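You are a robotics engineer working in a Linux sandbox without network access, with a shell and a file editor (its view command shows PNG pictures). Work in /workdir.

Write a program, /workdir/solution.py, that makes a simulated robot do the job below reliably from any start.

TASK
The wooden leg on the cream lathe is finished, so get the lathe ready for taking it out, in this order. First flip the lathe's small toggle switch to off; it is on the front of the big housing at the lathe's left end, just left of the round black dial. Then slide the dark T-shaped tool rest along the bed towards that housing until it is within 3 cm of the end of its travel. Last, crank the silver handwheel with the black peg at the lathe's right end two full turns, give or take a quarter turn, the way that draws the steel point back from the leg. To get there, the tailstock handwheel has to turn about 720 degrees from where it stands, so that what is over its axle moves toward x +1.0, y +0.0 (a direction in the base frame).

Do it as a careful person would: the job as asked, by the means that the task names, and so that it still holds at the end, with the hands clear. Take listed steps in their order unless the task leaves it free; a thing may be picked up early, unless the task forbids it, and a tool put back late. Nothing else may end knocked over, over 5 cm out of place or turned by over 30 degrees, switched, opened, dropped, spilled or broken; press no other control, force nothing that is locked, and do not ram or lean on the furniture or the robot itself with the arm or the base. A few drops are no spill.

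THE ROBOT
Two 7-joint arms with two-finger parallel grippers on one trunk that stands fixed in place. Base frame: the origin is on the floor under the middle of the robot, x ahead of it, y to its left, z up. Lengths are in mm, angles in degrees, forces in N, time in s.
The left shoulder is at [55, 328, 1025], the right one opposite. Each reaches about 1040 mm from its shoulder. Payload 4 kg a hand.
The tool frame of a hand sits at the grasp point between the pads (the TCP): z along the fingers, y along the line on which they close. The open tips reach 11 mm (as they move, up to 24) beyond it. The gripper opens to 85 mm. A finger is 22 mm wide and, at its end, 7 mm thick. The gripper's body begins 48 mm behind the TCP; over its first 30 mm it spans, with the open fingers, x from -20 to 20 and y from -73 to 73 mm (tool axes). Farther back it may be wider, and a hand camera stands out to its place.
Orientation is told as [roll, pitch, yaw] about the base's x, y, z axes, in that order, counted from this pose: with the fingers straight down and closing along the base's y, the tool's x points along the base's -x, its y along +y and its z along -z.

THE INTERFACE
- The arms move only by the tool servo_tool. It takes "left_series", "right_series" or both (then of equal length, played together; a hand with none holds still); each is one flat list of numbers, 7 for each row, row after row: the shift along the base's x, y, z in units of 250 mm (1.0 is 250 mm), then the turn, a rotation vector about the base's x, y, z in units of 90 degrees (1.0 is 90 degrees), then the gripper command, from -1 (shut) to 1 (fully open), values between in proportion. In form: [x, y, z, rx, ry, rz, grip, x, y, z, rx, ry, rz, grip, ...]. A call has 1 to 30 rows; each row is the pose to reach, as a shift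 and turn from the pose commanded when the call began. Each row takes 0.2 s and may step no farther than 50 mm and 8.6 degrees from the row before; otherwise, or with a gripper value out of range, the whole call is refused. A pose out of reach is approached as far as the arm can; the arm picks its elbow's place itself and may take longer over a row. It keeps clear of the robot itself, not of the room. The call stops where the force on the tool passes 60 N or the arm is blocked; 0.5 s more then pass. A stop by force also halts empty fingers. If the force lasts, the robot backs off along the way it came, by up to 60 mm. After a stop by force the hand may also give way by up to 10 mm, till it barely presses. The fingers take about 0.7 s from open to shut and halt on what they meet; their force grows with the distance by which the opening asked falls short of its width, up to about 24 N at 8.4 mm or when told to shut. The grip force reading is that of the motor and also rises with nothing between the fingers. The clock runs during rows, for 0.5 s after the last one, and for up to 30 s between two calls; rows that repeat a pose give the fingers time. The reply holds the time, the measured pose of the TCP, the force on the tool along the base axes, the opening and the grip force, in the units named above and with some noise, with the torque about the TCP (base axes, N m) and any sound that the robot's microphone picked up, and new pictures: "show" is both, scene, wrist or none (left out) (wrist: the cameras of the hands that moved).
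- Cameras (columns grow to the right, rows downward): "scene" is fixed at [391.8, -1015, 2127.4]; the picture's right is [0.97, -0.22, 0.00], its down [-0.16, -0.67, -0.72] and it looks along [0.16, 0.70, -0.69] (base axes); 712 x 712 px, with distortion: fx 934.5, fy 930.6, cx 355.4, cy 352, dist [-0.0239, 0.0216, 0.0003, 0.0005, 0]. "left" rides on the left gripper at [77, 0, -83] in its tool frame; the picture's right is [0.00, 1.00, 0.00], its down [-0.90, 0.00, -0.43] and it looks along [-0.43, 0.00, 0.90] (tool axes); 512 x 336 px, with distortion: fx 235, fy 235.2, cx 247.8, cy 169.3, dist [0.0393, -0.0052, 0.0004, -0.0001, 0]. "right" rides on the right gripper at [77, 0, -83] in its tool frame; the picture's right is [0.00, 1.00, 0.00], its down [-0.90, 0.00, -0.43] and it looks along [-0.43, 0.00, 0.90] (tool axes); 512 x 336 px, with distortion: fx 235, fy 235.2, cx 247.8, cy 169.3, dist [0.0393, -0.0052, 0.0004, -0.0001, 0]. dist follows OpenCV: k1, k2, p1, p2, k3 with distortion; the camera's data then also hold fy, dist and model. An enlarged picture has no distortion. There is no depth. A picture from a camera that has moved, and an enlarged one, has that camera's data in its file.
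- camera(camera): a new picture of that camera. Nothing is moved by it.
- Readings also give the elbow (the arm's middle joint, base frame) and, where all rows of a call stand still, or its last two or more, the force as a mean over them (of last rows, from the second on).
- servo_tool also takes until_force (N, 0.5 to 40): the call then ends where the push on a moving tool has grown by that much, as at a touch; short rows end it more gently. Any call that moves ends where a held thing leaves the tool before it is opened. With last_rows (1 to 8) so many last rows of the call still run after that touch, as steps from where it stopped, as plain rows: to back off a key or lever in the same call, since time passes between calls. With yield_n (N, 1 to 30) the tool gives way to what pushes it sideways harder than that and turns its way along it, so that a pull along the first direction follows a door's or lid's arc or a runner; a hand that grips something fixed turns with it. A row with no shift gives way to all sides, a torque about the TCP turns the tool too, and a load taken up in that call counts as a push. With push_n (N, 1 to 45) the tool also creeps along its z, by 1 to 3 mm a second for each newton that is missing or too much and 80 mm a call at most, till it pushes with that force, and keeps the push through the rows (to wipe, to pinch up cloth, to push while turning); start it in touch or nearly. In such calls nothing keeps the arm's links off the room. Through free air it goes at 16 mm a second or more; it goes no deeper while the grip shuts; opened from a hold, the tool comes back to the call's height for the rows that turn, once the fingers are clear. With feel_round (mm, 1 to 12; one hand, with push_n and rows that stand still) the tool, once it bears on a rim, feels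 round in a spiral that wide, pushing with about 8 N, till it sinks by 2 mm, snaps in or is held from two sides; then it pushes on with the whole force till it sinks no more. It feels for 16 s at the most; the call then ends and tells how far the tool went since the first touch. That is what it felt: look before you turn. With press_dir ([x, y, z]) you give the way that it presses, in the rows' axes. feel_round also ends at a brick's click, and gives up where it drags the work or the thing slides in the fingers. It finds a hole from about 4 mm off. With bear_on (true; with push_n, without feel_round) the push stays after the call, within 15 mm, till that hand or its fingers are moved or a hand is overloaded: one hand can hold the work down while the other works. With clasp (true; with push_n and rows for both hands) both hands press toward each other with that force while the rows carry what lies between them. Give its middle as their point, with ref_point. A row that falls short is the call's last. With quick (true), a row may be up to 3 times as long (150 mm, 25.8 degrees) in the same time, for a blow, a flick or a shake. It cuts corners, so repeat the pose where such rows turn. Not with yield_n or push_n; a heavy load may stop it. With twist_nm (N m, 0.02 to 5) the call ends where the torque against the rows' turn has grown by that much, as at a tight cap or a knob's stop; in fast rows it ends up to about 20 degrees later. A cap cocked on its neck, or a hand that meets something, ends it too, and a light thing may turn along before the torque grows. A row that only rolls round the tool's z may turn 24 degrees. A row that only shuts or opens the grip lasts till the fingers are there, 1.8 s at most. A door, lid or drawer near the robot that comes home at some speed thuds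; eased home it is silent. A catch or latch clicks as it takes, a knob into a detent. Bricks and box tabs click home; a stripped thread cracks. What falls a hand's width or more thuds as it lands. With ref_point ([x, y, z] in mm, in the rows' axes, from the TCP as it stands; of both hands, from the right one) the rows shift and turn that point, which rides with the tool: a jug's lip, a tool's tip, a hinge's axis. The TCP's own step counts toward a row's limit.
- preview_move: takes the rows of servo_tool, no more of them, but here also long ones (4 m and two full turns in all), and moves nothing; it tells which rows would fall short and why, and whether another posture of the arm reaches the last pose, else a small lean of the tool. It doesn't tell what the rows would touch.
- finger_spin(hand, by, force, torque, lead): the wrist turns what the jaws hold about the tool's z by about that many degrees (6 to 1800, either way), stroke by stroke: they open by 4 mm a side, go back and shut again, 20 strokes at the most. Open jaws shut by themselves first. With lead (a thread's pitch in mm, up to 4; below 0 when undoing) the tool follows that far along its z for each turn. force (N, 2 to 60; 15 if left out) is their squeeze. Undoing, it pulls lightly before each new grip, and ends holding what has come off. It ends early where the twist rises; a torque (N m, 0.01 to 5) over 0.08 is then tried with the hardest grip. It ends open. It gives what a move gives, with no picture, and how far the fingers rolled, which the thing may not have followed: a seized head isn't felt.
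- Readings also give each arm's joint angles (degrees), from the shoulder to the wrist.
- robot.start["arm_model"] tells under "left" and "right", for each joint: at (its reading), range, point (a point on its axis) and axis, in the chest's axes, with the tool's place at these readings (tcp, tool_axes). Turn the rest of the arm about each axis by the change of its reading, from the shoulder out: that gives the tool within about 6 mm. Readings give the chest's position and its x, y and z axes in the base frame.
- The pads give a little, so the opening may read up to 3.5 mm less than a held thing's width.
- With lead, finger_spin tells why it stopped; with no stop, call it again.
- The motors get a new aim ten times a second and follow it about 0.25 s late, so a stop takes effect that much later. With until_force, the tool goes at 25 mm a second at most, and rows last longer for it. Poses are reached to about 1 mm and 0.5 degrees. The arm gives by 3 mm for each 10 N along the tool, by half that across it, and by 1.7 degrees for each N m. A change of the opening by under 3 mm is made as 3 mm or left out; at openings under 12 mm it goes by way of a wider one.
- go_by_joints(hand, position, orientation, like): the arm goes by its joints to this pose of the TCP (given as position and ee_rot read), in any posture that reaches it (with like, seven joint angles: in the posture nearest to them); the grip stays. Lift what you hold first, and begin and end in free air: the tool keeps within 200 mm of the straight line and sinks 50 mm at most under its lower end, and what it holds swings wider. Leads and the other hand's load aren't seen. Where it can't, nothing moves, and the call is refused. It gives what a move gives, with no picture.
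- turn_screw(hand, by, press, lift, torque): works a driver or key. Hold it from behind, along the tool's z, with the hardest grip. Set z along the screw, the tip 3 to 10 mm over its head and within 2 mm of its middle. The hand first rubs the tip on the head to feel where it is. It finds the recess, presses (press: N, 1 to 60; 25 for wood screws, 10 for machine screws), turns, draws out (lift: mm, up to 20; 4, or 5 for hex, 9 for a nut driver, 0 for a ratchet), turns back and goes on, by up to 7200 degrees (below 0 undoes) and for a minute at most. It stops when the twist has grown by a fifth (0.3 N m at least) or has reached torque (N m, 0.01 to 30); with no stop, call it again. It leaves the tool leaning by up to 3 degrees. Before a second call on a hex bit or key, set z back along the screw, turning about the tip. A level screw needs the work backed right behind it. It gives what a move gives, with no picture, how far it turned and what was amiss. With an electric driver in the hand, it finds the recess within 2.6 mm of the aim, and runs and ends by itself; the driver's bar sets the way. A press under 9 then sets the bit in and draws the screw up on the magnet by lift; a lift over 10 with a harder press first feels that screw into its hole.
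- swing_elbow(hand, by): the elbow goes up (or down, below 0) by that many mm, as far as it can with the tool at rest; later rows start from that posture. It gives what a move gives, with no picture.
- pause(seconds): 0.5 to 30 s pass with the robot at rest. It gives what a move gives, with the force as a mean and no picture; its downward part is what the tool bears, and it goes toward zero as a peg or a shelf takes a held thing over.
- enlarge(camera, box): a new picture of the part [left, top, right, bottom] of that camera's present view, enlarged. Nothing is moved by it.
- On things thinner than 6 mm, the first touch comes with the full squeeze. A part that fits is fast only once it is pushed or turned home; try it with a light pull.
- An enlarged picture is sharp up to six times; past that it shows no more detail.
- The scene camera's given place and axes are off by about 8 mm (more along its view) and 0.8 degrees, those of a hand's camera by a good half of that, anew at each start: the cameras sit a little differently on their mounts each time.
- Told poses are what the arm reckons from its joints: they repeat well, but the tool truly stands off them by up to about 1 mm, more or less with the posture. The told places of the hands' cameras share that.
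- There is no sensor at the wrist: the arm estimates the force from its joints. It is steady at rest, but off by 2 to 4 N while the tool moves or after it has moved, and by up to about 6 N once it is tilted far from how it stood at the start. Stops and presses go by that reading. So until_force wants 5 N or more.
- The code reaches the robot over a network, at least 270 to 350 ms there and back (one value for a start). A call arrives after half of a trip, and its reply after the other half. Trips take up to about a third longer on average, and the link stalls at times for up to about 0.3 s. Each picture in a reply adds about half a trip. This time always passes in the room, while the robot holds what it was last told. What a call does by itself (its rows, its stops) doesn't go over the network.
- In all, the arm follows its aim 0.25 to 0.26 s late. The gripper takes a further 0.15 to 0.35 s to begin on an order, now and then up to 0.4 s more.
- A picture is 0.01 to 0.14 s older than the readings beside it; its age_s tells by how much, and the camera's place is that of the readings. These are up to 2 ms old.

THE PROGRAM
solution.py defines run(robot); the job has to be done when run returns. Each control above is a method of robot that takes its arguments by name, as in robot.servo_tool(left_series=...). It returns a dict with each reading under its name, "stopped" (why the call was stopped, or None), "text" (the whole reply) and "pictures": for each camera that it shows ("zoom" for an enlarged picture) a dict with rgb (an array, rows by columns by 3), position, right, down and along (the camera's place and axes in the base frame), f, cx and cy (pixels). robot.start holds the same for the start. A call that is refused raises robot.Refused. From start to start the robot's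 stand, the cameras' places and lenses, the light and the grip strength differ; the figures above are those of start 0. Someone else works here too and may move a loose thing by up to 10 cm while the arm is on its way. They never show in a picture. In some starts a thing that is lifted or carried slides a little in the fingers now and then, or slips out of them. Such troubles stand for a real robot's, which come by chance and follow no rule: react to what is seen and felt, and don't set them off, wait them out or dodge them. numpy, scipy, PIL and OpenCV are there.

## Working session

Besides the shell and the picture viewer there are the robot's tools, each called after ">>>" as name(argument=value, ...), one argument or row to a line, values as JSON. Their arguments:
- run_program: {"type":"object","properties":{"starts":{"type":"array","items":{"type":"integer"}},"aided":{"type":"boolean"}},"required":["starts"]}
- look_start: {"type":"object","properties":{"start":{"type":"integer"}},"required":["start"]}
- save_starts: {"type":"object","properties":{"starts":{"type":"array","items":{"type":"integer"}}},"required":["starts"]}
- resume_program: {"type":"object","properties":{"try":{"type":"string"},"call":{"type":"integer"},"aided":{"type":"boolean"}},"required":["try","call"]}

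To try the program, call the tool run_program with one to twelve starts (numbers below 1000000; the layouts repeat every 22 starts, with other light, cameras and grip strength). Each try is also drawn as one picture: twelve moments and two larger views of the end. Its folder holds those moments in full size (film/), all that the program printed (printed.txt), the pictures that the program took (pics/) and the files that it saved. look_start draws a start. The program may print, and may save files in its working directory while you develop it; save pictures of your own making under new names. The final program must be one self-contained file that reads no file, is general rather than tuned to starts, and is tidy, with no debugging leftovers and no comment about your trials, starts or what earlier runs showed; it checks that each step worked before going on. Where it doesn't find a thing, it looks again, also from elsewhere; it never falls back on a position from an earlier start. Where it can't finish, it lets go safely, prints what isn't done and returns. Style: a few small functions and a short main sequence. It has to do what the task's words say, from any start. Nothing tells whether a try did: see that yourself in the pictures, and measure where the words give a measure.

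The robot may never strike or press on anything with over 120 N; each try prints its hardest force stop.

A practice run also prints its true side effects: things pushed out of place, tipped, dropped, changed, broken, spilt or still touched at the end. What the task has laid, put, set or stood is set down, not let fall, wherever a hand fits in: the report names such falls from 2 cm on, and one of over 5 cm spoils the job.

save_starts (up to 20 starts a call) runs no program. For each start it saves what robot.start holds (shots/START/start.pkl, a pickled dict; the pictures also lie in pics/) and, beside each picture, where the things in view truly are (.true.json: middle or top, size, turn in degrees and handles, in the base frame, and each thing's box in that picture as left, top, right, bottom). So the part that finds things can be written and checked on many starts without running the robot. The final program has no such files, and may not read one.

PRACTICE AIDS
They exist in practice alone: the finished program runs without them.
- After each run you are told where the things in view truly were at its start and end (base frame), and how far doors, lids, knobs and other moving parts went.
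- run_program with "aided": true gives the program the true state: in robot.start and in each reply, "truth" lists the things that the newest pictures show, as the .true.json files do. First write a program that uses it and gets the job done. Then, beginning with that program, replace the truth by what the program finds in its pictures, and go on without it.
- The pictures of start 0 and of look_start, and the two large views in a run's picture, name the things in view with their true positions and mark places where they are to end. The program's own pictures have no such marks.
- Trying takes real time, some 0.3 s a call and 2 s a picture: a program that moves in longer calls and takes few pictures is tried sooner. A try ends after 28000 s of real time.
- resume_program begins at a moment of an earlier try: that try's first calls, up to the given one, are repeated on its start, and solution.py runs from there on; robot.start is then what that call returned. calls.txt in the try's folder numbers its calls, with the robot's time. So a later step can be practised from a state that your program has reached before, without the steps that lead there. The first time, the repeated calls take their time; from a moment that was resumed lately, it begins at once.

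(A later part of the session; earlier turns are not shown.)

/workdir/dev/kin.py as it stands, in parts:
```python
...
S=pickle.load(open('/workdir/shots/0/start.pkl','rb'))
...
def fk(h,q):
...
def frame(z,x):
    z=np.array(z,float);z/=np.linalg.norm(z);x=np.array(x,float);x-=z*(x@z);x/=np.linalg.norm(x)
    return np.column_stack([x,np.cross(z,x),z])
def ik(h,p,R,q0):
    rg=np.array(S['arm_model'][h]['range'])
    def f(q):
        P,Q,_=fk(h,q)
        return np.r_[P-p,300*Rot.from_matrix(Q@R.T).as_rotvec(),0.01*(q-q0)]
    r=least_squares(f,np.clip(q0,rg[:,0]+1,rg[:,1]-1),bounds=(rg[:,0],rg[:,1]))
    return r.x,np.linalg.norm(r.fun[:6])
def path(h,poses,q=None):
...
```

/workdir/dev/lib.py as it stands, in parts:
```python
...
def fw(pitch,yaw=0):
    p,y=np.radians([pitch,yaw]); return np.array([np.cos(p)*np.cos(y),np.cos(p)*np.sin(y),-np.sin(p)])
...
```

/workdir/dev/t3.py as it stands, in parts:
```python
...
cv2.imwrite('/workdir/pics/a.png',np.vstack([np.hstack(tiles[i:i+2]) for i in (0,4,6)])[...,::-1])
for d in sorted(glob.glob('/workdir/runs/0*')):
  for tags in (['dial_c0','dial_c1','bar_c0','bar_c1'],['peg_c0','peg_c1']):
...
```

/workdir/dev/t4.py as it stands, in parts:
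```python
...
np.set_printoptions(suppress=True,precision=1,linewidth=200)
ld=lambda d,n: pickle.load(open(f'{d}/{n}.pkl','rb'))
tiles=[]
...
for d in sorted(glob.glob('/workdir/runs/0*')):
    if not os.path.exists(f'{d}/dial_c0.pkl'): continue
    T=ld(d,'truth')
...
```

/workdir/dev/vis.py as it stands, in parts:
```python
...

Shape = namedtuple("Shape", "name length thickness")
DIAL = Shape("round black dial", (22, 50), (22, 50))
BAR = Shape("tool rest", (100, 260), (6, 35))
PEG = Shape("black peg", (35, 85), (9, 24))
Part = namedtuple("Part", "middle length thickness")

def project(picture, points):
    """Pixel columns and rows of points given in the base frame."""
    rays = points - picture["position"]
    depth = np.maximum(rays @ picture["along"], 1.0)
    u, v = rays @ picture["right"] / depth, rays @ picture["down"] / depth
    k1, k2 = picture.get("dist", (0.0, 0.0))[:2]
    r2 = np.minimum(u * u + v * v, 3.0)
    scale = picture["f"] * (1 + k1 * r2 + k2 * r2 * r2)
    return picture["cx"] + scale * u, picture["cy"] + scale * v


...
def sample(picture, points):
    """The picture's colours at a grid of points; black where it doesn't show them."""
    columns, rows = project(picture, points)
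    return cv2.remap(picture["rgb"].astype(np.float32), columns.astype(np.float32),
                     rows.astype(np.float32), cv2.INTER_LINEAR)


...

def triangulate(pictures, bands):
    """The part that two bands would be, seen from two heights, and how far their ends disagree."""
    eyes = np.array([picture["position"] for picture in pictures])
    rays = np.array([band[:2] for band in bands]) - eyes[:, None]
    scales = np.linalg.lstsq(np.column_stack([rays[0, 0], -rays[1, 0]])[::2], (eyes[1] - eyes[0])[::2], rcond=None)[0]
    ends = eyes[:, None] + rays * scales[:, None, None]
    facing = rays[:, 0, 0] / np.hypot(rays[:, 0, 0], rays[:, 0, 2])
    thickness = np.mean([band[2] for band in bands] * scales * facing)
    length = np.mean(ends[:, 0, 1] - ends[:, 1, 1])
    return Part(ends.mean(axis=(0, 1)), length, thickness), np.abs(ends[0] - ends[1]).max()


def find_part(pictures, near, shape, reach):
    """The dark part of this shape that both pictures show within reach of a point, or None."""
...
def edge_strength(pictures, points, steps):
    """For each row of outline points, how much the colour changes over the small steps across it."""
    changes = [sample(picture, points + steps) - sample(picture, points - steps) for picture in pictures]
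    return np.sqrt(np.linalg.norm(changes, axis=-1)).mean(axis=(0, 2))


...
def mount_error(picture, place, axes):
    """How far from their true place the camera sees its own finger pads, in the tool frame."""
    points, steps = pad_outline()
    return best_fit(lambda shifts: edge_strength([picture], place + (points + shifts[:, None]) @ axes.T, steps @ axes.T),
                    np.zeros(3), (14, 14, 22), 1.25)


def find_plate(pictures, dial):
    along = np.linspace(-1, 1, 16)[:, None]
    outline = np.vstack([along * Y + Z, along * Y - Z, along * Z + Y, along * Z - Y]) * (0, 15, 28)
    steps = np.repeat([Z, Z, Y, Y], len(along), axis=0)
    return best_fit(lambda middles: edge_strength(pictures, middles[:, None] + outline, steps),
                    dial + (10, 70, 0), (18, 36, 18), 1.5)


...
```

View /workdir/pics/b.png

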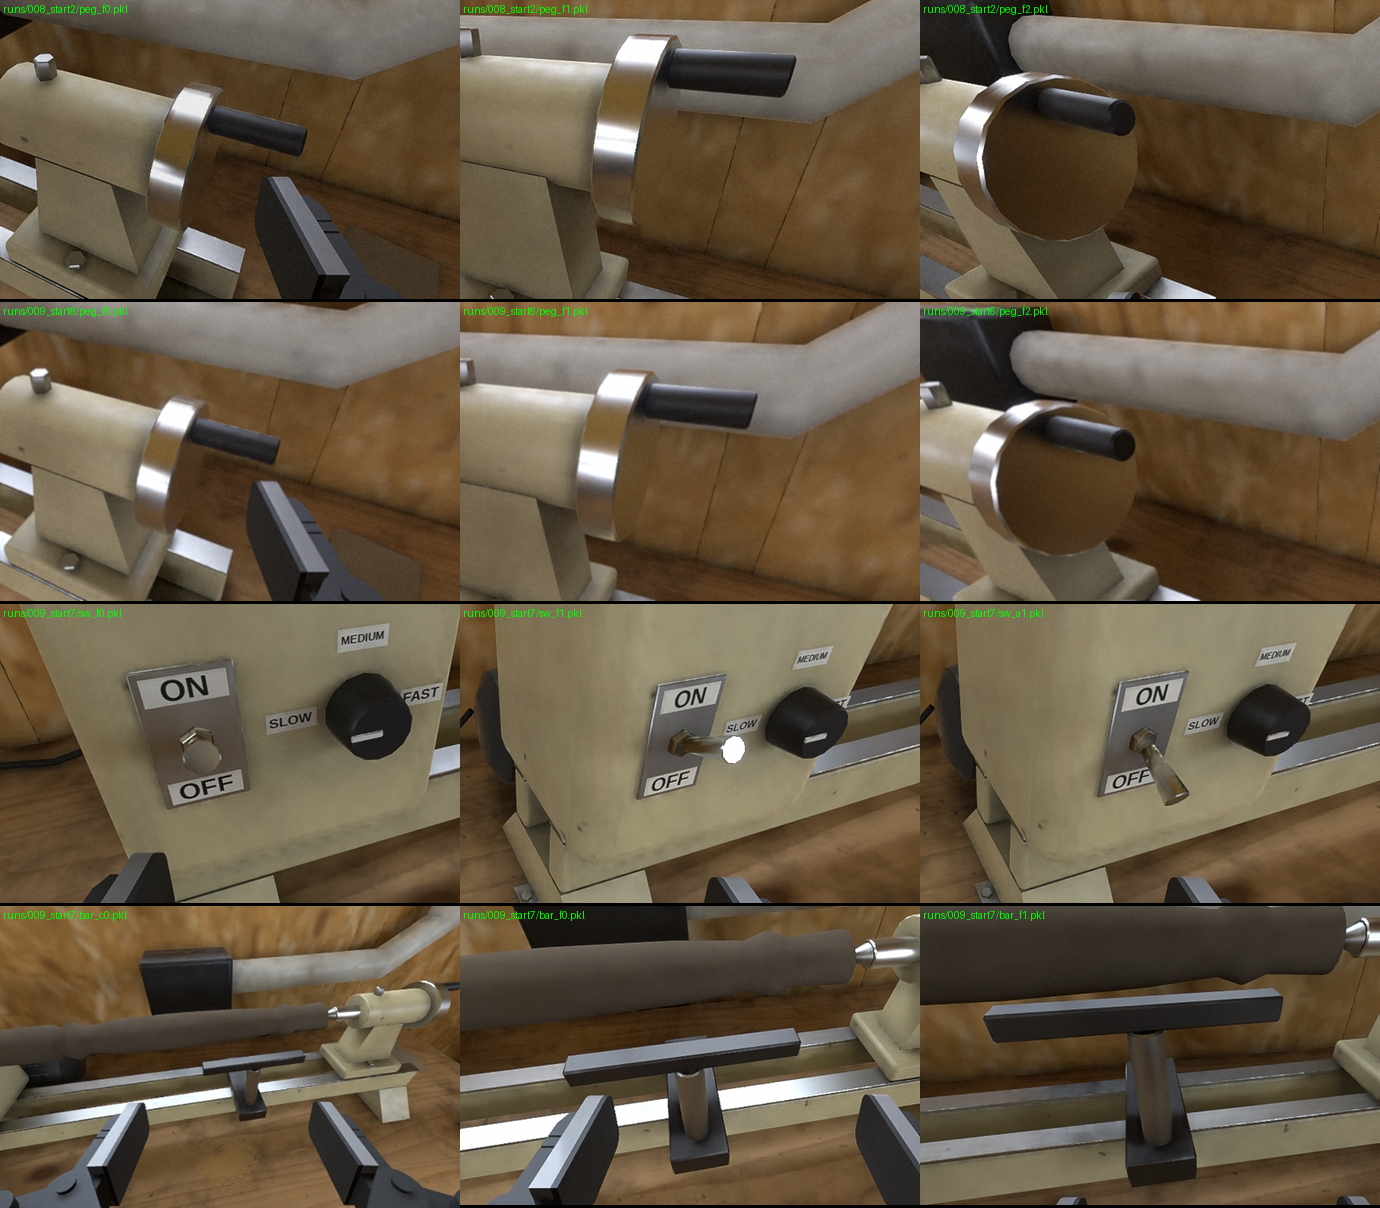

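```bash
cd /workdir/dev; tail -9 ../runs/009_start6/printed.txt; cat kin.py; python3 t3.py 2>&1 | tail -40; cat > t5.py <<'E'
import glob,pickle,os
from vis import *
np.set_printoptions(suppress=True,precision=1,linewidth=200)
ld=lambda d,n: pickle.load(open(f'{d}/{n}.pkl','rb'))
for d in sorted(glob.glob('/workdir/runs/0*')):
    if not os.path.exists(f'{d}/dial_c0.pkl'): continue
    T=ld(d,'truth')
    def get(tags,cal):
        P=[ld(d,t) for t in tags]
        for p in P: p['position']=p['position']-p['R']@cal
        return P
    p=ld(d,'dial_c0'); cal=mount_error(p,p['tcp'],p['R'])[0]
    dial=find_part(get(['dial_c0','dial_c1'],cal),np.array([700,480,1040.]),DIAL,300)
    cl=[]
    for c,pt in find_part.all:
        for k in cl:
            if np.linalg.norm(k[0]-pt.middle)<12: k[1]+=c*c;break
        else: cl.append([pt.middle,c*c])
    print(d[-10:],[(k[0].round().tolist(),round(float(k[1]),1)) for k in cl])
    P=get(['sw_f0','sw_f1'],cal)
    along = np.linspace(-1, 1, 16)[:, None]
    sides=[(along*Y+Z,Z),(along*Y-Z,Z),(along*Z+Y,Y),(along*Z-Y,Y)]
    for off in ([0,0,0],[0,-100,40],[0,-70,0],[0,0,70],[0,60,0]):
        pl,st=find_plate(P,dial.middle+off)
        print('    ',off,pl-T['sw'],round(float(st),1),np.array([[edge_strength([p],(pl+o*(0,15,28))[None],s)[0] for o,s in sides] for p in P]).ravel())
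E
python3 t5.py
```

```text
bar_a1 [ 544  289 1018] [-63  37 -44 132  75 -45 -11]
bar_a0 [ 574  268 1108] [-65  24 -52 123  84 -42 -38]
in [ 500 -530 1140] [-71  17 -10 118  94 -73 -46]
peg_c0 [ 517 -547 1182] [-70  16 -10 110  97 -74 -56]
peg_c1 [ 512 -548 1065] [-71  29 -11 120  92 -71 -32]
peg_f0 [ 643 -468 1124] [-54  28 -18 108  83 -58 -44]
peg_f1 [ 618 -471 1031] [-56  37 -16 116  78 -62 -25]
peg_f2 [ 692 -623 1058] [-56  48 -11  81  95 -66 -53]
pre [ 650 -520 1082] [ -60   40  -25  115   64  -63 -107]
import numpy as np, pickle
from scipy.spatial.transform import Rotation as Rot
from scipy.optimize import least_squares
np.set_printoptions(suppress=True,precision=1,linewidth=200)
S=pickle.load(open('/workdir/shots/0/start.pkl','rb'))
CH=np.array([0,0,1024.8])
def fk(h,q):
    m=S['arm_model'][h]
    R=np.eye(3);t=np.zeros(3);pts=[]
    for a,p,q0,qi in zip(m['axis'],m['point'],m['at'],q):
        a=np.array(a);p=np.array(p)
        pts.append(R@p+t+CH)
        Ri=Rot.from_rotvec(a/np.linalg.norm(a)*np.radians(qi-q0)).as_matrix()
        t=R@(p-Ri@p)+t;R=R@Ri
    return R@np.array(m['tcp'])+t+CH, R@np.array(m['tool_axes']).T, np.array(pts)
def frame(z,x):
    z=np.array(z,float);z/=np.linalg.norm(z);x=np.array(x,float);x-=z*(x@z);x/=np.linalg.norm(x)
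    return np.column_stack([x,np.cross(z,x),z])
def ik(h,p,R,q0):
    rg=np.array(S['arm_model'][h]['range'])
    def f(q):
        P,Q,_=fk(h,q)
        return np.r_[P-p,300*Rot.from_matrix(Q@R.T).as_rotvec(),0.01*(q-q0)]
    r=least_squares(f,np.clip(q0,rg[:,0]+1,rg[:,1]-1),bounds=(rg[:,0],rg[:,1]))
    return r.x,np.linalg.norm(r.fun[:6])
def path(h,poses,q=None):
    q=np.array(S['arm_model'][h]['at']) if q is None else q
    for p,R in poses:
        P,Q,_=fk(h,q); rv=Rot.from_matrix(R@Q.T).as_rotvec(); worst=0
        for s in np.linspace(0,1,13)[1:]:
            q,e=ik(h,P+s*(np.array(p)-P),Rot.from_rotvec(s*rv).as_matrix()@Q,q); worst=max(worst,e)
        pts=fk(h,q)[2]
        print(h,p,'q',q,'err %.1f worst %.1f'%(e,worst),'elbow',pts[3],'wrist',pts[5])
    return q
if __name__=='__main__':
    d=lambda a:np.radians(a)
    def fw(pitch,yaw=0): return [np.cos(d(pitch))*np.cos(d(yaw)),np.cos(d(pitch))*np.sin(d(yaw)),-np.sin(d(pitch))]
    print(fk('left',S['arm_model']['left']['at'])[:2])
    print('camera below')
    path('left',[([480,430,1130],frame(fw(45),[0,0,-1])),([630,460,1020],frame(fw(20),[0,0,-1]))])
    print('camera above')
    for sy in (1,-1):
        path('left',[([420,380,1130],frame([0,0,-1],[0,sy,0])),([450,400,1130],frame([0,0,-1],[1,0,0])),([480,430,1130],frame(fw(45),[0,0,1])),([630,460,1020],frame(fw(20),[0,0,1]))])
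    for sy in (1,-1):
        path('right',[([420,-380,1130],frame([0,0,-1],[0,sy,0])),([550,-490,1130],frame(fw(20),[0,sy,0])),([750,-490,1050],frame(fw(0),[0,sy,0])),([750,-490,1050],frame(fw(0,30),[0,sy,0])),([750,-490,1050],frame(fw(0,60),[-sy,sy,0]))])
[[ -4.3   1.3   8.2   2.6   0.7   2.9   5.1  -2.4   0.7   0.4   1.3   2.6  -2.1  -1.5   3.2  -0.2   4.4   2.9  -0.6   1.3   5.1  -6.5  -1.8   1.9   2.6  -2.4  -0.9   6.9  -0.6   2.2   2.2   3.8
   -2.4  -3.7   0.7  -1.8   3.8   5.4   4.1  -1.8   3.5   4.1  -0.6   2.2   6.   -1.8  -3.1  -3.1]
 [  1.6   3.5  -0.2   2.9  -2.1  -4.9  -0.6   1.3  -5.2  -2.1  -1.2   0.7  -0.6  -5.9   3.2   2.2   6.3   0.4   6.3  -4.3   1.3   2.6  -4.    0.1   1.3   1.   -0.9   3.2   3.2   1.    1.3  -1.8
    2.2  -0.6   3.8  -0.9  -1.8  -4.3  -1.5  -2.4   0.4   1.9   1.6   3.5  -1.5   1.3   0.7  -5.9]
 [  7.7   0.5  -7.6 -12.6   2.4  -3.9   6.8  -5.1  -1.4   6.4  -0.8   7.1   8.6   1.1  -6.4   2.4  -2.3  -3.6   1.8   2.4  -7.    1.4  -0.8   0.2   5.2   2.7   1.1  -8.6   5.5  -3.9  -2.6  -2.
    0.8   3.6  10.2   0.2 -11.4   5.2  -1.7  -7.6  -1.7 -13.9  -4.2  -5.1   0.5  -3.6   8.    3.3]
 [  9.2   9.1  10.7   9.6   8.5   9.7   9.1   8.8  10.    9.8  10.5  10.1   9.6   9.6  10.4  10.    9.7  10.5   8.8   9.1  10.2   9.4   9.8  10.1   9.4   9.1  10.4   9.3   9.9   9.9   9.7   9.4
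   10.5  10.4   9.6  10.3   9.8   9.1   9.5  10.   10.1   9.6  10.1   9.   10.4   9.6  10.5   9.4]]
[ 1.1  0.1 -0.5  9.7] [3.2 2.9 5.6 0.5] 0.5794229507446289
007_start1 [ 6.3  0.1 -8.6 12. ] [ 6.9 -0.6 -8.2 11.5] [ 6.6 -1.2 -7.9 11.8] [ 6.6  0.1 -7.9 10.9]
007_start1 [  2.6   4.8 -11.4  11.9] [  1.9   4.4 -12.   11. ]
008_start2 [ 0.1 -1.5  2.7 11. ] [ 0.1 -1.8  1.8 10. ] [-0.2 -0.9  3.3 11.3] [-1.2 -1.8  3.  10.3]
008_start2 [ 3.2 -4.6 -2.3 12.2] [ 4.1 -4.  -2.9 11.3]
008_start3 [ 4.4 -1.2  7.7 11.2] [ 4.1 -1.5  7.1  9.7] [ 5.1 -1.8  7.1 11.3] [ 4.8 -2.4  7.1 10.2]
008_start3 [-2.8  1.9 -4.8 11.2] [-2.4  2.2 -5.1 10.1]
008_start4 [ 0.4 -3.4 -0.8 12. ] [ 0.7 -3.7 -2.  10.7] [ 0.7 -3.4 -0.1 12. ] [ 0.1 -3.4 -0.1 11.5]
008_start4 [ 0.7 -2.8  8.  12.4] [ 1.3 -2.4  7.7 10.9]
009_start5 [ 1.3 -1.5 -0.4 13. ] [ 1.  -1.5 -0.1 11.5] [ 1.6 -3.4  0.8 12.2] [ 1.6 -3.1  0.5 11.6]
009_start6 [-4.  -1.8  8.6 12.3] [-3.7 -1.2  8.3 11.7] [-3.7 -1.5  9.2 12.2] [-3.4 -1.8  8.9 11.1]
009_start6 [-1.2 -5.2  1.4 12. ] [-2.1 -5.2  1.1 11.4]
009_start7 [ 1.3  3.5 -6.7 13. ] [ 1.9  3.2 -6.7 11.9] [ 2.2  2.9 -5.1 12.5] [ 1.9  2.6 -6.4 11.6]
009_start7 [ 0.1  3.2  3.3 11.7] [-0.6  2.9  3.  11.7]
007_start1 [([763.0, 413.0, 970.0], 0.9), ([743.0, 414.0, 991.0], 3.5), ([816.0, 410.0, 910.0], 1.3), ([670.0, 492.0, 984.0], 1.2), ([657.0, 489.0, 996.0], 26.9), ([850.0, 408.0, 881.0], 2.6), ([840.0, 408.0, 892.0], 0.6), ([830.0, 408.0, 902.0], 0.3), ([867.0, 407.0, 870.0], 1.1), ([785.0, 411.0, 955.0], 1.0), ([648.0, 487.0, 1004.0], 2.3), ([654.0, 553.0, 1007.0], 0.1), ([669.0, 562.0, 995.0], 0.1)]
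     [0, 0, 0] [-0.2 -1.6  0.5] 7.1 [ 8.8 11.4  5.3  5.2  8.9  6.7  5.1  5.5]
     [0, -100, 40] [-11.8 -65.6  23.2] 3.6 [12.9  7.9  2.9  3.7  0.   0.8  0.6  0. ]
     [0, -70, 0] [ 17.5 -50.2  15.8] 5.3 [13.3  6.2  2.1  3.1  1.5  9.2  4.3  2.7]
     [0, 0, 70] [-16.3  14.5  54. ] 3.2 [0.  5.2 3.2 2.5 0.  8.7 3.1 2.6]
     [0, 60, 0] [-1.7 19.4  1.2] 5.0 [4.7 5.3 8.8 5.  5.1 4.8 2.  4.3]
008_start2 [([671.0, 441.0, 983.0], 0.6), ([654.0, 442.0, 1003.0], 21.2), ([645.0, 442.0, 1014.0], 0.9), ([644.0, 505.0, 1024.0], 0.1), ([663.0, 511.0, 1000.0], 0.0), ([657.0, 509.0, 1010.0], 0.0)]
     [0, 0, 0] [ 0.6 -0.1 -0.3] 6.9 [ 9.2  7.2  5.   5.   7.9 10.1  4.7  5.8]
     [0, -100, 40] [ 19.  -63.3  22. ] 3.6 [13.3  2.1  1.4  2.   1.9  3.   1.5  3.3]
     [0, -70, 0] [  8.9 -78.    3.4] 4.3 [5.8 7.9 3.4 2.9 5.1 4.3 3.  2.4]
     [0, 0, 70] [ 2.1 -0.5 55. ] 3.0 [0.  9.6 1.2 1.2 0.  9.3 1.3 1.8]
     [0, 60, 0] [  8.5  55.4 -18.7] 3.6 [3.4 2.4 1.8 8.7 1.4 2.6 6.7 2. ]
008_start3 [([671.0, 388.0, 985.0], 4.1), ([655.0, 392.0, 1005.0], 10.6), ([662.0, 390.0, 994.0], 1.7), ([645.0, 395.0, 1016.0], 3.1), ([648.0, 461.0, 1021.0], 0.1)]
     [0, 0, 0] [2.1 0.9 0.1] 7.0 [10.1  5.4  5.3  5.3  7.3 11.7  5.1  6.1]
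     [0, -100, 40] [ 23.5 -62.3  25.1] 5.4 [13.5  3.4  1.7  2.5 14.5  2.8  2.   3.3]
     [0, -70, 0] [ 14.5 -75.1  -4. ] 4.8 [6.3 9.4 3.1 2.9 6.5 3.4 3.3 3.3]
     [0, 0, 70] [26.1 -3.6 79.9] 3.6 [ 0.  13.7  0.2  0.2  0.  14.5  0.1  0.3]
     [0, 60, 0] [12.2 28.7 -3.6] 4.5 [4.9 2.5 9.6 4.8 2.2 1.8 2.2 8.2]
008_start4 [([772.0, 418.0, 971.0], 3.6), ([763.0, 418.0, 981.0], 3.0), ([829.0, 412.0, 908.0], 0.6), ([665.0, 494.0, 989.0], 5.6), ([845.0, 411.0, 891.0], 3.7), ([653.0, 492.0, 1006.0], 16.4), ([855.0, 410.0, 882.0], 0.2), ([784.0, 415.0, 962.0], 0.4), ([650.0, 555.0, 1016.0], 0.0), ([658.0, 560.0, 1009.0], 0.1)]
     [0, 0, 0] [0.2 1.2 1.1] 7.2 [ 9.1  6.8  5.2  5.1  9.4 11.9  4.1  6.1]
     [0, -100, 40] [ 19.7 -61.   26.5] 3.7 [13.4  2.6  1.5  1.8  2.   3.2  1.4  3.8]
     [0, -70, 0] [ 12.2 -78.2  -0.4] 4.5 [6.2 8.  3.3 2.9 5.6 3.5 3.6 2.9]
     [0, 0, 70] [ 2.8  0.8 55.3] 3.1 [0.  9.3 1.5 1.4 0.  9.2 1.4 1.7]
     [0, 60, 0] [11.1 27.4 -2.3] 4.0 [5.  2.8 8.7 3.4 2.2 1.5 1.7 6.7]
009_start5 [([655.0, 440.0, 1004.0], 9.0), ([664.0, 435.0, 993.0], 5.8), ([643.0, 448.0, 1012.0], 2.3), ([662.0, 511.0, 1000.0], 0.2)]
     [0, 0, 0] [0.4 0.6 0. ] 7.3 [ 7.9 10.4  5.3  5.2 10.4  7.   5.7  6.3]
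     [0, -100, 40] [   7.6 -103.6   24.7] 6.1 [ 9.5  4.8  2.4  9.9  1.9  5.6  3.5 11.2]
     [0, -70, 0] [ -10.4 -103.2   -5.6] 5.4 [2.8 6.9 4.4 3.3 8.3 9.5 5.4 2.3]
     [0, 0, 70] [-7.4 19.7 50.5] 4.9 [ 0.   4.6  6.6  3.6 12.3  7.1  1.9  3.2]
     [0, 60, 0] [ 7.9 24.9 -8.2] 4.3 [1.9 5.2 9.3 5.3 2.  2.6 1.9 5.8]
009_start6 [([654.0, 391.0, 1006.0], 6.2), ([665.0, 382.0, 994.0], 5.2), ([642.0, 402.0, 1015.0], 3.4), ([663.0, 459.0, 1000.0], 0.4), ([654.0, 465.0, 1010.0], 0.1), ([735.0, 512.0, 819.0], 0.0)]
     [0, 0, 0] [0.5 0.4 0.8] 7.7 [ 9.7  9.7  5.4  5.1  7.8 12.4  5.5  6.3]
     [0, -100, 40] [   9.5 -104.1   33. ] 5.5 [ 0.   2.7  1.8  8.2 13.2  3.8  2.9 11.5]
     [0, -70, 0] [  10.3 -104.8   18.8] 6.2 [10.3  6.2  2.3 11.   1.7  3.2  3.5 11.5]
     [0, 0, 70] [ 7.3  0.  53.6] 3.3 [ 0.  10.2  2.4  1.4  0.   8.5  2.2  1.6]
     [0, 60, 0] [ 11.4  57.8 -17.2] 4.2 [ 5.1  2.7  3.  10.6  1.8  3.2  5.1  2. ]
009_start7 [([664.0, 488.0, 996.0], 18.8), ([653.0, 492.0, 1008.0], 4.3), ([667.0, 560.0, 997.0], 0.1)]
     [0, 0, 0] [1.3 0.9 0.8] 7.8 [ 9.9  9.   5.3  5.   8.3 12.5  5.5  6.6]
     [0, -100, 40] [   8.4 -101.7   25.1] 5.9 [ 0.   5.3  2.6  8.5 12.6  3.5  3.4 11.2]
     [0, -70, 0] [ -8.8 -72.1  19.6] 5.8 [10.   8.7  3.2  3.1  1.8  9.   2.6  8.2]
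     [0, 0, 70] [ 7.7  0.5 54. ] 3.3 [ 0.  10.4  1.5  1.3  0.   9.1  2.7  1.2]
     [0, 60, 0] [-0.6 23.8  2.3] 4.9 [4.2 3.6 9.2 4.9 4.4 5.6 2.  5.3]
```

```bash
cd /workdir/dev; cat > core.py <<'E'
"""Gets the lathe ready for unloading: switch off, tool rest to the housing, handwheel two turns back.

Millimetres, degrees and newtons in the base frame. The lathe's bed runs along y and its front faces
the robot. Every part is found afresh with the hand cameras.
"""
from collections import namedtuple
from contextlib import contextmanager
from itertools import product

import cv2
import numpy as np
from scipy.spatial.transform import Rotation

X, Y, Z = np.eye(3)
FINGERS_DOWN = np.diag([-1.0, 1.0, -1.0])
OPEN, HALF_OPEN, SHUT = 1.0, 0.0, -1.0
SHUT_TIP = 23  # how far the shut fingertips reach beyond the TCP
WHEEL_TURN = 720  # positive takes the top of the handwheel toward +x

Shape = namedtuple("Shape", "name length thickness")  # ranges along the bed and across it
DIAL = Shape("round black dial", (22, 50), (22, 50))
BAR = Shape("tool rest", (100, 260), (6, 35))
PEG = Shape("black peg", (35, 85), (9, 24))
Part = namedtuple("Part", "middle length thickness")

Station = namedtuple("Station", "hand y yaw posture")  # where a hand waits and starts to look
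LEFT_END = Station("left", 530, -20, (-70, 20, -10, 120, 90, -70, -45))
MIDDLE = Station("right", 0, 0, (-70, 20, -10, 120, 90, -70, -45))
RIGHT_END = Station("right", -530, 20, (-70, 20, -10, 120, 90, -70, -45))
Vantage = namedtuple("Vantage", "aside swing")  # shift along the bed and change of the viewing angle
VANTAGES = (Vantage(0, 0), Vantage(-70, 5), Vantage(110, -5), Vantage(30, 9))


class Trouble(Exception):
    """An attempt at a step did not work out."""


# ---------------------------------------------------------------- geometry

def heading(pitch, yaw):
    """The unit vector that points ahead, lowered by pitch and turned left by yaw."""
    return Rotation.from_euler("yz", [pitch, yaw], degrees=True).apply(X)


def hand_axes(pitch, yaw, camera_side=Z):
    """Tool axes, as columns, for fingers along a heading with the camera on the given side."""
    along = heading(pitch, yaw)
    closing = np.cross(along, camera_side)
    closing /= np.linalg.norm(closing)
    return np.column_stack([np.cross(closing, along), closing, along])


def spokes(angles):
    """Unit vectors in the handwheel's plane, counted from straight up toward +x."""
    angles = np.radians(angles)[:, None]
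    return np.sin(angles) * X + np.cos(angles) * Z


def upright_patch(middle, half_width, half_height):
    """A millimetre grid of points on an upright plane along the bed, as the robot faces it."""
    down, right = np.mgrid[-half_height:half_height, -half_width:half_width]
    return middle - right[..., None] * Y - down[..., None] * Z


# ---------------------------------------------------------------- seeing

def project(picture, points):
    """Pixel columns and rows of points."""
    rays = points - picture["position"]
    depth = np.maximum(rays @ picture["along"], 1.0)
    u, v = rays @ picture["right"] / depth, rays @ picture["down"] / depth
    k1, k2 = picture.get("dist", (0.0, 0.0))[:2]
    r2 = np.minimum(u * u + v * v, 3.0)
    scale = picture["f"] * (1 + k1 * r2 + k2 * r2 * r2)
    return np.float32(picture["cx"] + scale * u), np.float32(picture["cy"] + scale * v)


def sample(picture, points):
    """The picture's colours at a grid of points; black where it doesn't show them."""
    return cv2.remap(np.float32(picture["rgb"]), *project(picture, points), cv2.INTER_LINEAR)


def dark_bands(picture, points, shape):
    """Dark, colourless regions that lie along the bed, as (left end, right end, height, contrast)."""
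    colours = cv2.GaussianBlur(sample(picture, points), (0, 0), 0.8)
    red, blue = colours[..., 0], colours[..., 2]
    shade = red + 1.5 * np.maximum(red - blue, 0)
    stroke = np.ones((3, shape.length[0] * 6 // 10 | 1))
    for level in np.median(picture["rgb"][..., 0]) * np.geomspace(0.15, 1.5, 18):
        mask = cv2.morphologyEx(np.uint8(shade < level), cv2.MORPH_CLOSE, np.ones((3, 3)))
        mask = cv2.morphologyEx(mask, cv2.MORPH_OPEN, stroke)
        for left, top, width, height, area in cv2.connectedComponentsWithStats(mask, connectivity=4)[2][1:]:
            if min(left, top) < 5 or area < 0.6 * width * height or width > 2 * shape.length[1]:
                continue
            inner = shade[top:top + height, left:left + width]
            outer = shade[top - 5:top + height + 5, left - 5:left + width + 5]
            inside, around = np.median(inner), (outer.sum() - inner.sum()) / (outer.size - inner.size)
            ends = points[top, [left, left + width - 1]] - Z * (height - 1) / 2
            yield *ends, height, (around - inside) / (around + inside)


def triangulate(pictures, bands):
    """The part that two bands seen from two heights would be, and by how much their ends disagree."""
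    eyes = np.array([picture["position"] for picture in pictures])
    rays = np.array([band[:2] for band in bands]) - eyes[:, None]
    crossing = np.column_stack([rays[0, 0], -rays[1, 0]])
    scales = np.linalg.lstsq(crossing[::2], (eyes[1] - eyes[0])[::2], rcond=None)[0]
    ends = eyes[:, None] + rays * scales[:, None, None]
    facing = rays[:, 0, 0] / np.hypot(rays[:, 0, 0], rays[:, 0, 2])
    thickness = np.mean([band[2] for band in bands] * scales * facing)
    length = np.mean(ends[:, 0, 1] - ends[:, 1, 1])
    return Part(ends.mean(axis=(0, 1)), length, thickness), np.abs(ends[0] - ends[1]).max()


def find_part(pictures, shape, near, reach):
    """The dark part of this shape that both pictures show within reach (x, y, z) of a point."""
    points = upright_patch(near, reach[1] + shape.length[1], 200)
    parts, weights = [], []
    for bands in product(*(dark_bands(picture, points, shape) for picture in pictures)):
        part, misfit = triangulate(pictures, bands)
        if (misfit < 6 and np.all(np.abs(part.middle - near) < reach)
                and shape.length[0] < part.length < shape.length[1]
                and shape.thickness[0] < part.thickness < shape.thickness[1]):
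            parts.append(part)
            weights.append(min(band[3] for band in bands) ** 2)
    if not parts:
        raise Trouble(f"the {shape.name} is not to be seen")
    middles = np.array([part.middle for part in parts])
    agree = np.linalg.norm(middles[:, None] - middles, axis=2) < 8
    winners = [parts[index] for index in np.flatnonzero(agree[np.argmax(agree @ weights)])]
    return Part(*(np.median(values, axis=0) for values in zip(*winners)))


def edge_strength(pictures, outlines, across):
    """How much the colour changes over a small step across the outlines, by picture, outline and point."""
    changes = [sample(picture, outlines + across) - sample(picture, outlines - across) for picture in pictures]
    return np.sqrt(np.linalg.norm(changes, axis=-1))


def fit_outline(pictures, outlines, across, guess, spans, step):
    """The parameters within spans of a guess whose outline lies best on edges; coarse search, then fine."""
    for _ in range(2):
        trials = guess + np.array(list(product(*(np.arange(-span, span + 1e-6, step) for span in spans))))
        scores = [edge_strength(pictures, outlines(batch[:, None]), across).mean(axis=(0, 2))
                  for batch in np.array_split(trials, 20)]
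        guess = trials[np.concatenate(scores).argmax()]
        spans, step = np.minimum(spans, step), step / 4
    return guess


def find_camera_error(picture, place, axes):
    """How far from their true place a hand camera sees its own open finger pads, in tool axes."""
    edges = [((11, 43.5, -25), (11, 43.5, 6), Y), ((11, 49.5, -25), (11, 49.5, 6), Y),
             ((11, 44, -26.5), (11, 49, -26.5), Z), ((11, 44, 7.5), (11, 48, 7.5), Z),
             ((-6, 42.5, 11), (6, 42.5, 11), 2 * Z), ((-11, 42.5, -22), (-11, 42.5, 4), 2 * X)]
    pad = np.concatenate([np.linspace(start, end, 8) for start, end, _ in edges])
    pads = np.vstack([pad, pad * (1, -1, 1)])
    across = np.repeat([step for _, _, step in edges * 2], 8, axis=0)
    return fit_outline([picture], lambda shifts: place + (pads + shifts) @ axes.T, across @ axes.T,
                       np.zeros(3), (14, 14, 22), 1.25)


def find_switch(pictures, near):
    """The middle of the switch's upright oblong plate, all four sides of which have to show."""
    side = np.linspace(-1, 1, 16)[:, None]
    plate = np.vstack([side * Y + Z, side * Y - Z, side * Z + Y, side * Z - Y]) * (0, 15, 28)
    across = np.repeat([Z, Z, Y, Y], len(side), axis=0)
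    middle = fit_outline(pictures, lambda middles: middles + plate, across, near, (24, 36, 24), 1.5)
    sides = edge_strength(pictures, (middle + plate)[None], across).reshape(-1, len(side)).mean(axis=1)
    if sides.min() < 0.4 * sides.mean():
        raise Trouble("the switch is not to be seen")
    return middle


def lever_is_down(picture, switch):
    """Whether the lever's tip shows against the plain housing at OFF (below) rather than at ON (above)."""
    up, down = (sample(picture, upright_patch(switch - 28 * X + rise * Z, 6, 5)).std(axis=(0, 1)).mean()
                for rise in (12, -12))
    return down > up


def find_arm_of_crank(picture, peg):
    """The vector from the handwheel's axle to its peg, from the outline of the disc that bears the peg."""
    root = peg.middle + Y * peg.length / 2
    rim = spokes(np.arange(0, 360, 5))
    fit = fit_outline([picture], lambda fits: root - fits[..., :3] + fits[..., 3:] * rim, 1.5 * rim,
                      np.array([0, 0, 0, 48]), (46, 0, 46, 14), 2.0)
    crank, radius = fit[:3], fit[3]
    if not 0.5 * radius < np.linalg.norm(crank) < radius:
        raise Trouble("the handwheel is not to be seen")
    return crank


# ---------------------------------------------------------------- moving

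class Arm:
    """One arm with its camera and its latest readings."""

    def __init__(self, robot, hand):
        self.robot, self.hand, self.grip = robot, hand, OPEN
        self.note(robot.start)
        picture = robot.start["pictures"][hand]
        self.camera = (picture["position"] - self.place) @ self.axes
        self.camera_error = find_camera_error(picture, self.place, self.axes)

    def note(self, reply):
        self.place = np.array(reply[f"{self.hand}_position"], float)
        self.axes = Rotation.from_euler("xyz", reply[f"{self.hand}_ee_rot"], degrees=True).as_matrix() @ FINGERS_DOWN
        self.width = reply[f"{self.hand}_width"]
        self.force = np.linalg.norm(reply[f"{self.hand}_wrist_force"])
        self.stopped = bool(reply.get("stopped"))

    def follow(self, shifts, turns=None, **options):
        """Goes through shifts and turns that are counted from the present pose."""
        turns = np.zeros_like(shifts) if turns is None else turns
        rows = np.column_stack([shifts / 250, turns / 90, np.full(len(shifts), self.grip)])
        self.note(self.robot.servo_tool(**{f"{self.hand}_series": rows.ravel().tolist()}, **options))

    def shift(self, by, turn=(0, 0, 0), step=35, **options):
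        count = int(max(np.linalg.norm(by) / step, np.linalg.norm(turn) / 8)) + 1
        shares = np.linspace(0, 1, count + 1)[1:, None]
        self.follow(shares * by, shares * turn, **options)

    def move(self, place, axes, **options):
        """Goes straight to a pose that has to be free."""
        self.shift(place - self.place, Rotation.from_matrix(axes @ self.axes.T).as_rotvec(degrees=True), **options)
        if self.stopped or np.linalg.norm(place - self.place) > 6:
            raise Trouble(f"the {self.hand} hand can't get to {place.round()}")

    def swing(self, place, axes, posture):
        """Goes by its joints to a pose well clear of the lathe."""
        angles = Rotation.from_matrix(axes @ FINGERS_DOWN).as_euler("xyz", degrees=True)
        self.note(self.robot.go_by_joints(hand=self.hand, position=place.tolist(),
                                          orientation=angles.tolist(), like=list(posture)))

    def set_grip(self, grip):
        if grip != self.grip:
            self.grip = grip
            self.follow(np.zeros((4, 3)))

    def look(self, target, axes, elevation, azimuth, distance, zoom=1):
        """A picture of a point from the given side."""
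        self.move(target - distance * heading(elevation, azimuth) - axes @ self.camera, axes)
        picture = self.robot.camera(camera=self.hand)["pictures"][self.hand]
        if zoom > 1:
            size = np.array(picture["rgb"].shape[1::-1])
            corner = np.clip(project(picture, target) - size / zoom / 2, 0, size - size / zoom)
            box = np.concatenate([corner, corner + size / zoom]).astype(int).tolist()
            picture = self.robot.enlarge(camera=self.hand, box=box)["pictures"]["zoom"]
        return dict(picture, position=picture["position"] - self.axes @ self.camera_error)

    @contextmanager
    def at_work(self, place, axes, grip):
        """Feels its way in along the fingers; whatever happens then, lets go and backs out."""
        back = -90 * axes[:, 2]
        self.move(place + back, axes)
        self.set_grip(grip)
        try:
            self.move(place, axes, step=5, until_force=12)
            yield
        finally:
            self.set_grip(grip)
            self.shift(back, step=15)
            self.set_grip(OPEN)

    def check_hold(self, name):
        if not 8 < self.width < 32:
            raise Trouble(f"the {name} is not between the fingers")


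# ---------------------------------------------------------------- the job

def survey(arm, shape, station, vantage):
    """The rough place of a part, seen from a distance."""
    axes = hand_axes(12, station.yaw)
    near = np.array([700, station.y + vantage.aside, 1040]) + 140 * axes[1, 2] * Y
    pictures = [arm.look(near, axes, elevation + vantage.swing, station.yaw, distance)
                for elevation, distance in ((38, 335), (18, 275))]
    return find_part(pictures, shape, near, (130, 260, 130)).middle


def inspect(arm, shape, near, axes, elevations):
    """The exact place of a part, seen from close by."""
    pictures = [arm.look(near, axes, elevation, 0, 220, zoom=1.5) for elevation in elevations]
    return find_part(pictures, shape, near, (40, 120, 40))


def switch_off(arm, vantage):
    """Presses the lever left of the dial down with the shut fingertips."""
    axes = hand_axes(12, -20)
    near = survey(arm, DIAL, LEFT_END, vantage) + (8, 70, 0)
    sideways = (35, -45 + vantage.swing, 225)
    switch = find_switch([arm.look(near, axes, *view, zoom=2) for view in (sideways, (35, -5, 185))], near)
    with arm.at_work(switch + (-14, 0, 36) - SHUT_TIP * axes[:, 2], axes, SHUT):
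        arm.shift(-40 * Z, step=4, until_force=7)
        arm.shift(8 * Z)
    if not lever_is_down(arm.look(switch, axes, *sideways, zoom=2), switch):
        raise Trouble("the switch is still on")


def push_to_stop(arm):
    """Pushes the held tool rest toward the housing until a fresh push takes it no farther."""
    for _ in range(8):
        before = arm.place[1]
        arm.shift(140 * Y, step=5, until_force=22)
        arm.check_hold(BAR.name)
        if arm.stopped and arm.place[1] - before < 10:
            return arm.place[1]
    raise Trouble("the tool rest meets no stop")


def slide_rest(arm, vantage):
    """Takes the tool rest by the post under its bar and slides it to the end of its travel."""
    axes, elevations = hand_axes(15, 3), (40 + vantage.swing, 20)
    bar = inspect(arm, BAR, survey(arm, BAR, MIDDLE, vantage), axes, elevations).middle
    with arm.at_work(bar + (6, 0, -52), axes, OPEN):
        arm.set_grip(SHUT)
        arm.check_hold(BAR.name)
        end = push_to_stop(arm)
    bar = inspect(arm, BAR, np.array([bar[0], end, bar[2]]), axes, elevations).middle
    if abs(bar[1] - end) > 20:
        raise Trouble("the tool rest has not stayed at its stop")


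class Handwheel:
    """The tailstock's handwheel; keeps count of its turn from one grip to the next."""

    def __init__(self):
        self.first_angle, self.turned = None, 0.0

    def sight(self, arm, near, vantage):
        """Finds peg and crank and sets the count right by the crank's angle."""
        peg = inspect(arm, PEG, near, hand_axes(10, 25), (40 + vantage.swing, 14))
        picture = arm.look(peg.middle, hand_axes(10, 45), 15, 70 + vantage.swing, 230, zoom=1.5)
        crank = find_arm_of_crank(picture, peg)
        angle = np.degrees(np.arctan2(crank[0], crank[2]))
        if self.first_angle is None:
            self.first_angle = angle
        self.turned += (angle - self.first_angle - self.turned + 180) % 360 - 180
        return peg.middle, np.linalg.norm(crank)

    def turn(self, arm, radius):
        """Leads the held peg round the axle, a quarter turn at a time."""
        while abs(WHEEL_TURN - self.turned) > 1:
            by = np.clip(WHEEL_TURN - self.turned, -90, 90)
            arc = radius * spokes(self.first_angle + self.turned + np.linspace(0, by, 10))
            arm.follow(arc[1:] - arc[0])
            self.turned += by
            arm.check_hold(PEG.name)
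            if arm.stopped or arm.force > 35:
                raise Trouble("the handwheel resists")

    def crank(self, arm, vantage):
        """Cranks the wheel by its peg for what is left of the two turns."""
        peg, radius = self.sight(arm, survey(arm, PEG, RIGHT_END, vantage), vantage)
        with arm.at_work(peg + (-2, -7, 0), hand_axes(0, 15, camera_side=-Y), HALF_OPEN):
            arm.set_grip(SHUT)
            arm.check_hold(PEG.name)
            self.turn(arm, radius)
            peg = arm.place + (2, 7, 0)
        self.sight(arm, peg, vantage)
        if abs(WHEEL_TURN - self.turned) > 30:
            raise Trouble(f"the handwheel stands at {self.turned:.0f} degrees")


def persist(step, arm, station):
    """Tries a step from one vantage after another, drawing back after each; tells whether it worked."""
    place, axes = np.array([460.0, station.y, 1190.0]), hand_axes(12, station.yaw)
    for vantage in VANTAGES:
        try:
            arm.swing(place, axes, station.posture)
            try:
                step(arm, vantage)
                return True
            finally:
                arm.shift(place - arm.place, Rotation.from_matrix(axes @ arm.axes.T).as_rotvec(degrees=True))
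        except (Trouble, arm.robot.Refused) as trouble:
            print(f"Attempt failed: {trouble}")
    return False


def run(robot):
    arms = {hand: Arm(robot, hand) for hand in ("left", "right")}
    steps = [("switch the lathe off", switch_off, LEFT_END),
             ("slide the tool rest to the housing", slide_rest, MIDDLE),
             ("crank the handwheel two turns back", Handwheel().crank, RIGHT_END)]
    for index, (name, step, station) in enumerate(steps):
        if not persist(step, arms[station.hand], station):
            print("Not done:", "; ".join(name for name, _, _ in steps[index:]))
            return
        print("Done:", name)
E
cat > tail.py <<'E'


# ---- dev logging
import pickle
np.set_printoptions(suppress=True,precision=1,linewidth=200)
_n=[0]
_note=Arm.note
def note(self,reply):
    _note(self,reply); h=self.hand
    print(' ',h[0],'t%.0f'%reply['time'],self.place,'F',np.array(reply[h+'_wrist_force']),'w',self.width,'q',np.round(reply[h+'_joint angles']).astype(int),'STOP' if self.stopped else '','CLICK' if 'click' in reply.get('text','') else '','SHORT' if 'out of reach' in reply.get('text','') else '',file=LOG,flush=True)
Arm.note=note
LOG=open('log.txt','w')
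_look=Arm.look
def look(self,target,*a,**k):
    p=_look(self,target,*a,**k); p['target']=target; p['tcp']=self.place; p['R']=self.axes; p['err']=self.camera_error; _n[0]+=1; pickle.dump(p,open('v%02d.pkl'%_n[0],'wb')); print('look',_n[0],a[1:],file=LOG,flush=True); return p
Arm.look=look
def logged(f):
    def g(*a,**k):
        r=f(*a,**k); print(f.__name__,r,file=LOG,flush=True); return r
    return g
for _f in 'find_part find_switch lever_is_down find_arm_of_crank find_camera_error push_to_stop'.split(): globals()[_f]=logged(globals()[_f])
E
python3 - <<'E'
import sys; sys.path.insert(0,'/workdir/dev')
from kin import *
from core import hand_axes
for yaw in (0,):
  R=hand_axes(12,yaw)
  for q0 in ([-70,20,-10,120,90,-70,-45],[33,8,-32,124,-76,-56,52],[70,20,10,120,-90,-70,45],[30,20,10,120,-70,-60,45],[0,20,0,120,0,-60,0]):
    q,e=ik('right',np.array([460,0,1190.]),R,np.array(q0,float)); pts=fk('right',q)[2]; print(q0,q,e,'elbow',pts[3],'wrist',pts[5])
print(S['arm_model']['right']['range'])
E
```

```text
[-70, 20, -10, 120, 90, -70, -45] [-52.1 -45.7 -82.8 111.8  35.8  17.  -85.3] 0.0052869789294725566 elbow [-136.2  -95.7 1314.3] wrist [ 157.3    0.  1254.5]
[33, 8, -32, 124, -76, -56, 52] [ 45.5  15.1 -34.1 112.5 -86.7 -78.8  56.6] 0.0014027199226916867 elbow [ 139.  -258.8 1432. ] wrist [ 157.2   -0.1 1254.2]
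[70, 20, 10, 120, -90, -70, 45] [ 76.7  11.9   4.  113.5 -90.8 -68.7  56.4] 0.0006654654285369376 elbow [  85.3 -246.1 1436.4] wrist [ 157.2   -0.1 1254.2]
[30, 20, 10, 120, -70, -60, 45] [ 61.2  12.8 -14.7 113.  -89.  -73.2  56.4] 0.0014439345644406524 elbow [ 109.1 -252.5 1435.5] wrist [ 157.2   -0.1 1254.2]
[0, 20, 0, 120, 0, -60, 0] [ 42.7  15.7 -37.7 112.4 -86.2 -80.   56.6] 0.0043523144403563715 elbow [ 145.7 -260.  1430.9] wrist [ 157.2   -0.1 1254.2]
[[-175.0, 175.0], [-126.0, 126.0], [-175.0, 175.0], [2.0, 145.0], [-175.0, 175.0], [-117.0, 117.0], [-175.0, 175.0]]
```

```bash
cd /workdir/dev; sed -i 's/^MIDDLE = .*/MIDDLE = Station("right", 0, 0, (70, 12, 0, 115, -90, -70, 55))/' core.py; cat core.py tail.py > ../solution.py; python3 -c "
import numpy as np,core
print(core.heading(12,-20)); print(core.hand_axes(0,15,-core.Y))
from lib import *
print(fw(12,-20)); print(frame(fw(0,15),[0,-1,0]))"
```

```text
[ 0.91915808 -0.33454618 -0.20791169]
[[ 0.25881905  0.          0.96592583]
 [-0.96592583  0.          0.25881905]
 [ 0.         -1.          0.        ]]
[ 0.9 -0.3 -0.2]
[[ 0.3  0.   1. ]
 [-1.  -0.   0.3]
 [ 0.  -1.  -0. ]]
```

>>> run_program(
  starts=[0],
  aided=true,
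)

```text
start 0: the program ran to its end; ended at 288 s after 141 calls; force stops 0; side effects: none; picture: runs/010_start0/film.png
truly, at the start (base frame, mm): lathe switch middle [643.0, 460.0, 1009.0], turned to 50.0 degrees (shut 0.0, open 50.0); tool rest middle [702.0, -100.0, 950.0], slid to 0.0 (shut 0.0, open 300.0); tailstock handwheel middle [750.0, -454.0, 1052.0], turned to -0.0 degrees (shut -1080.0, open 60.0); lathe speed dial middle [654.0, 390.0, 1000.0], turned to 0.0 degrees (shut 0.0, open 180.0); tailstock centre middle [750.0, -305.0, 1050.0], slid to -0.0 (shut -9.0, open 0.0)
truly, at the end (base frame, mm): lathe switch middle [643.0, 460.0, 991.0], turned to -0.0 degrees (shut 0.0, open 50.0); tool rest middle [702.0, 200.0, 950.0], slid to 300.0 (shut 0.0, open 300.0); tailstock handwheel middle [750.0, -454.0, 1052.0], turned to -715.6 degrees (shut -1080.0, open 60.0); lathe speed dial middle [654.0, 390.0, 1000.0], turned to 0.0 degrees (shut 0.0, open 180.0); tailstock centre middle [750.0, -310.0, 1050.0], slid to -6.0 (shut -9.0, open 0.0); abrasive block middle [570.0, -620.0, 815.0], turned 0.0 degrees
truly, parts that move: lathe switch turns from 0 (shut) to 50 (open) degrees: 50 at the start, -0 to 50 on the way, -0 at the end; tool rest slides from 0 (shut) to 300 (open) mm: 0 at the start, 0 to 300 on the way, 300 at the end; tailstock handwheel turns from -1080 (shut) to 60 (open) degrees: -0 at the start, -715.6 to -0 on the way, -715.6 at the end; lathe speed dial turns from 0 (shut) to 180 (open) degrees: 0 at the start, 0 to 0 on the way, 0 at the end; tailstock centre slides from -9 (shut) to 0 (open) mm: -0 at the start, -6 to -0 on the way, -6 at the end; turned leg turns from 0 (shut) to 360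 (open) degrees: 142534 at the start, 142534 to 142534 on the way, 142534 at the end
Done: switch the lathe off
Done: slide the tool rest to the housing
Attempt failed: the handwheel resists
Attempt failed: the black peg is not to be seen
Done: crank the handwheel two turns back
```

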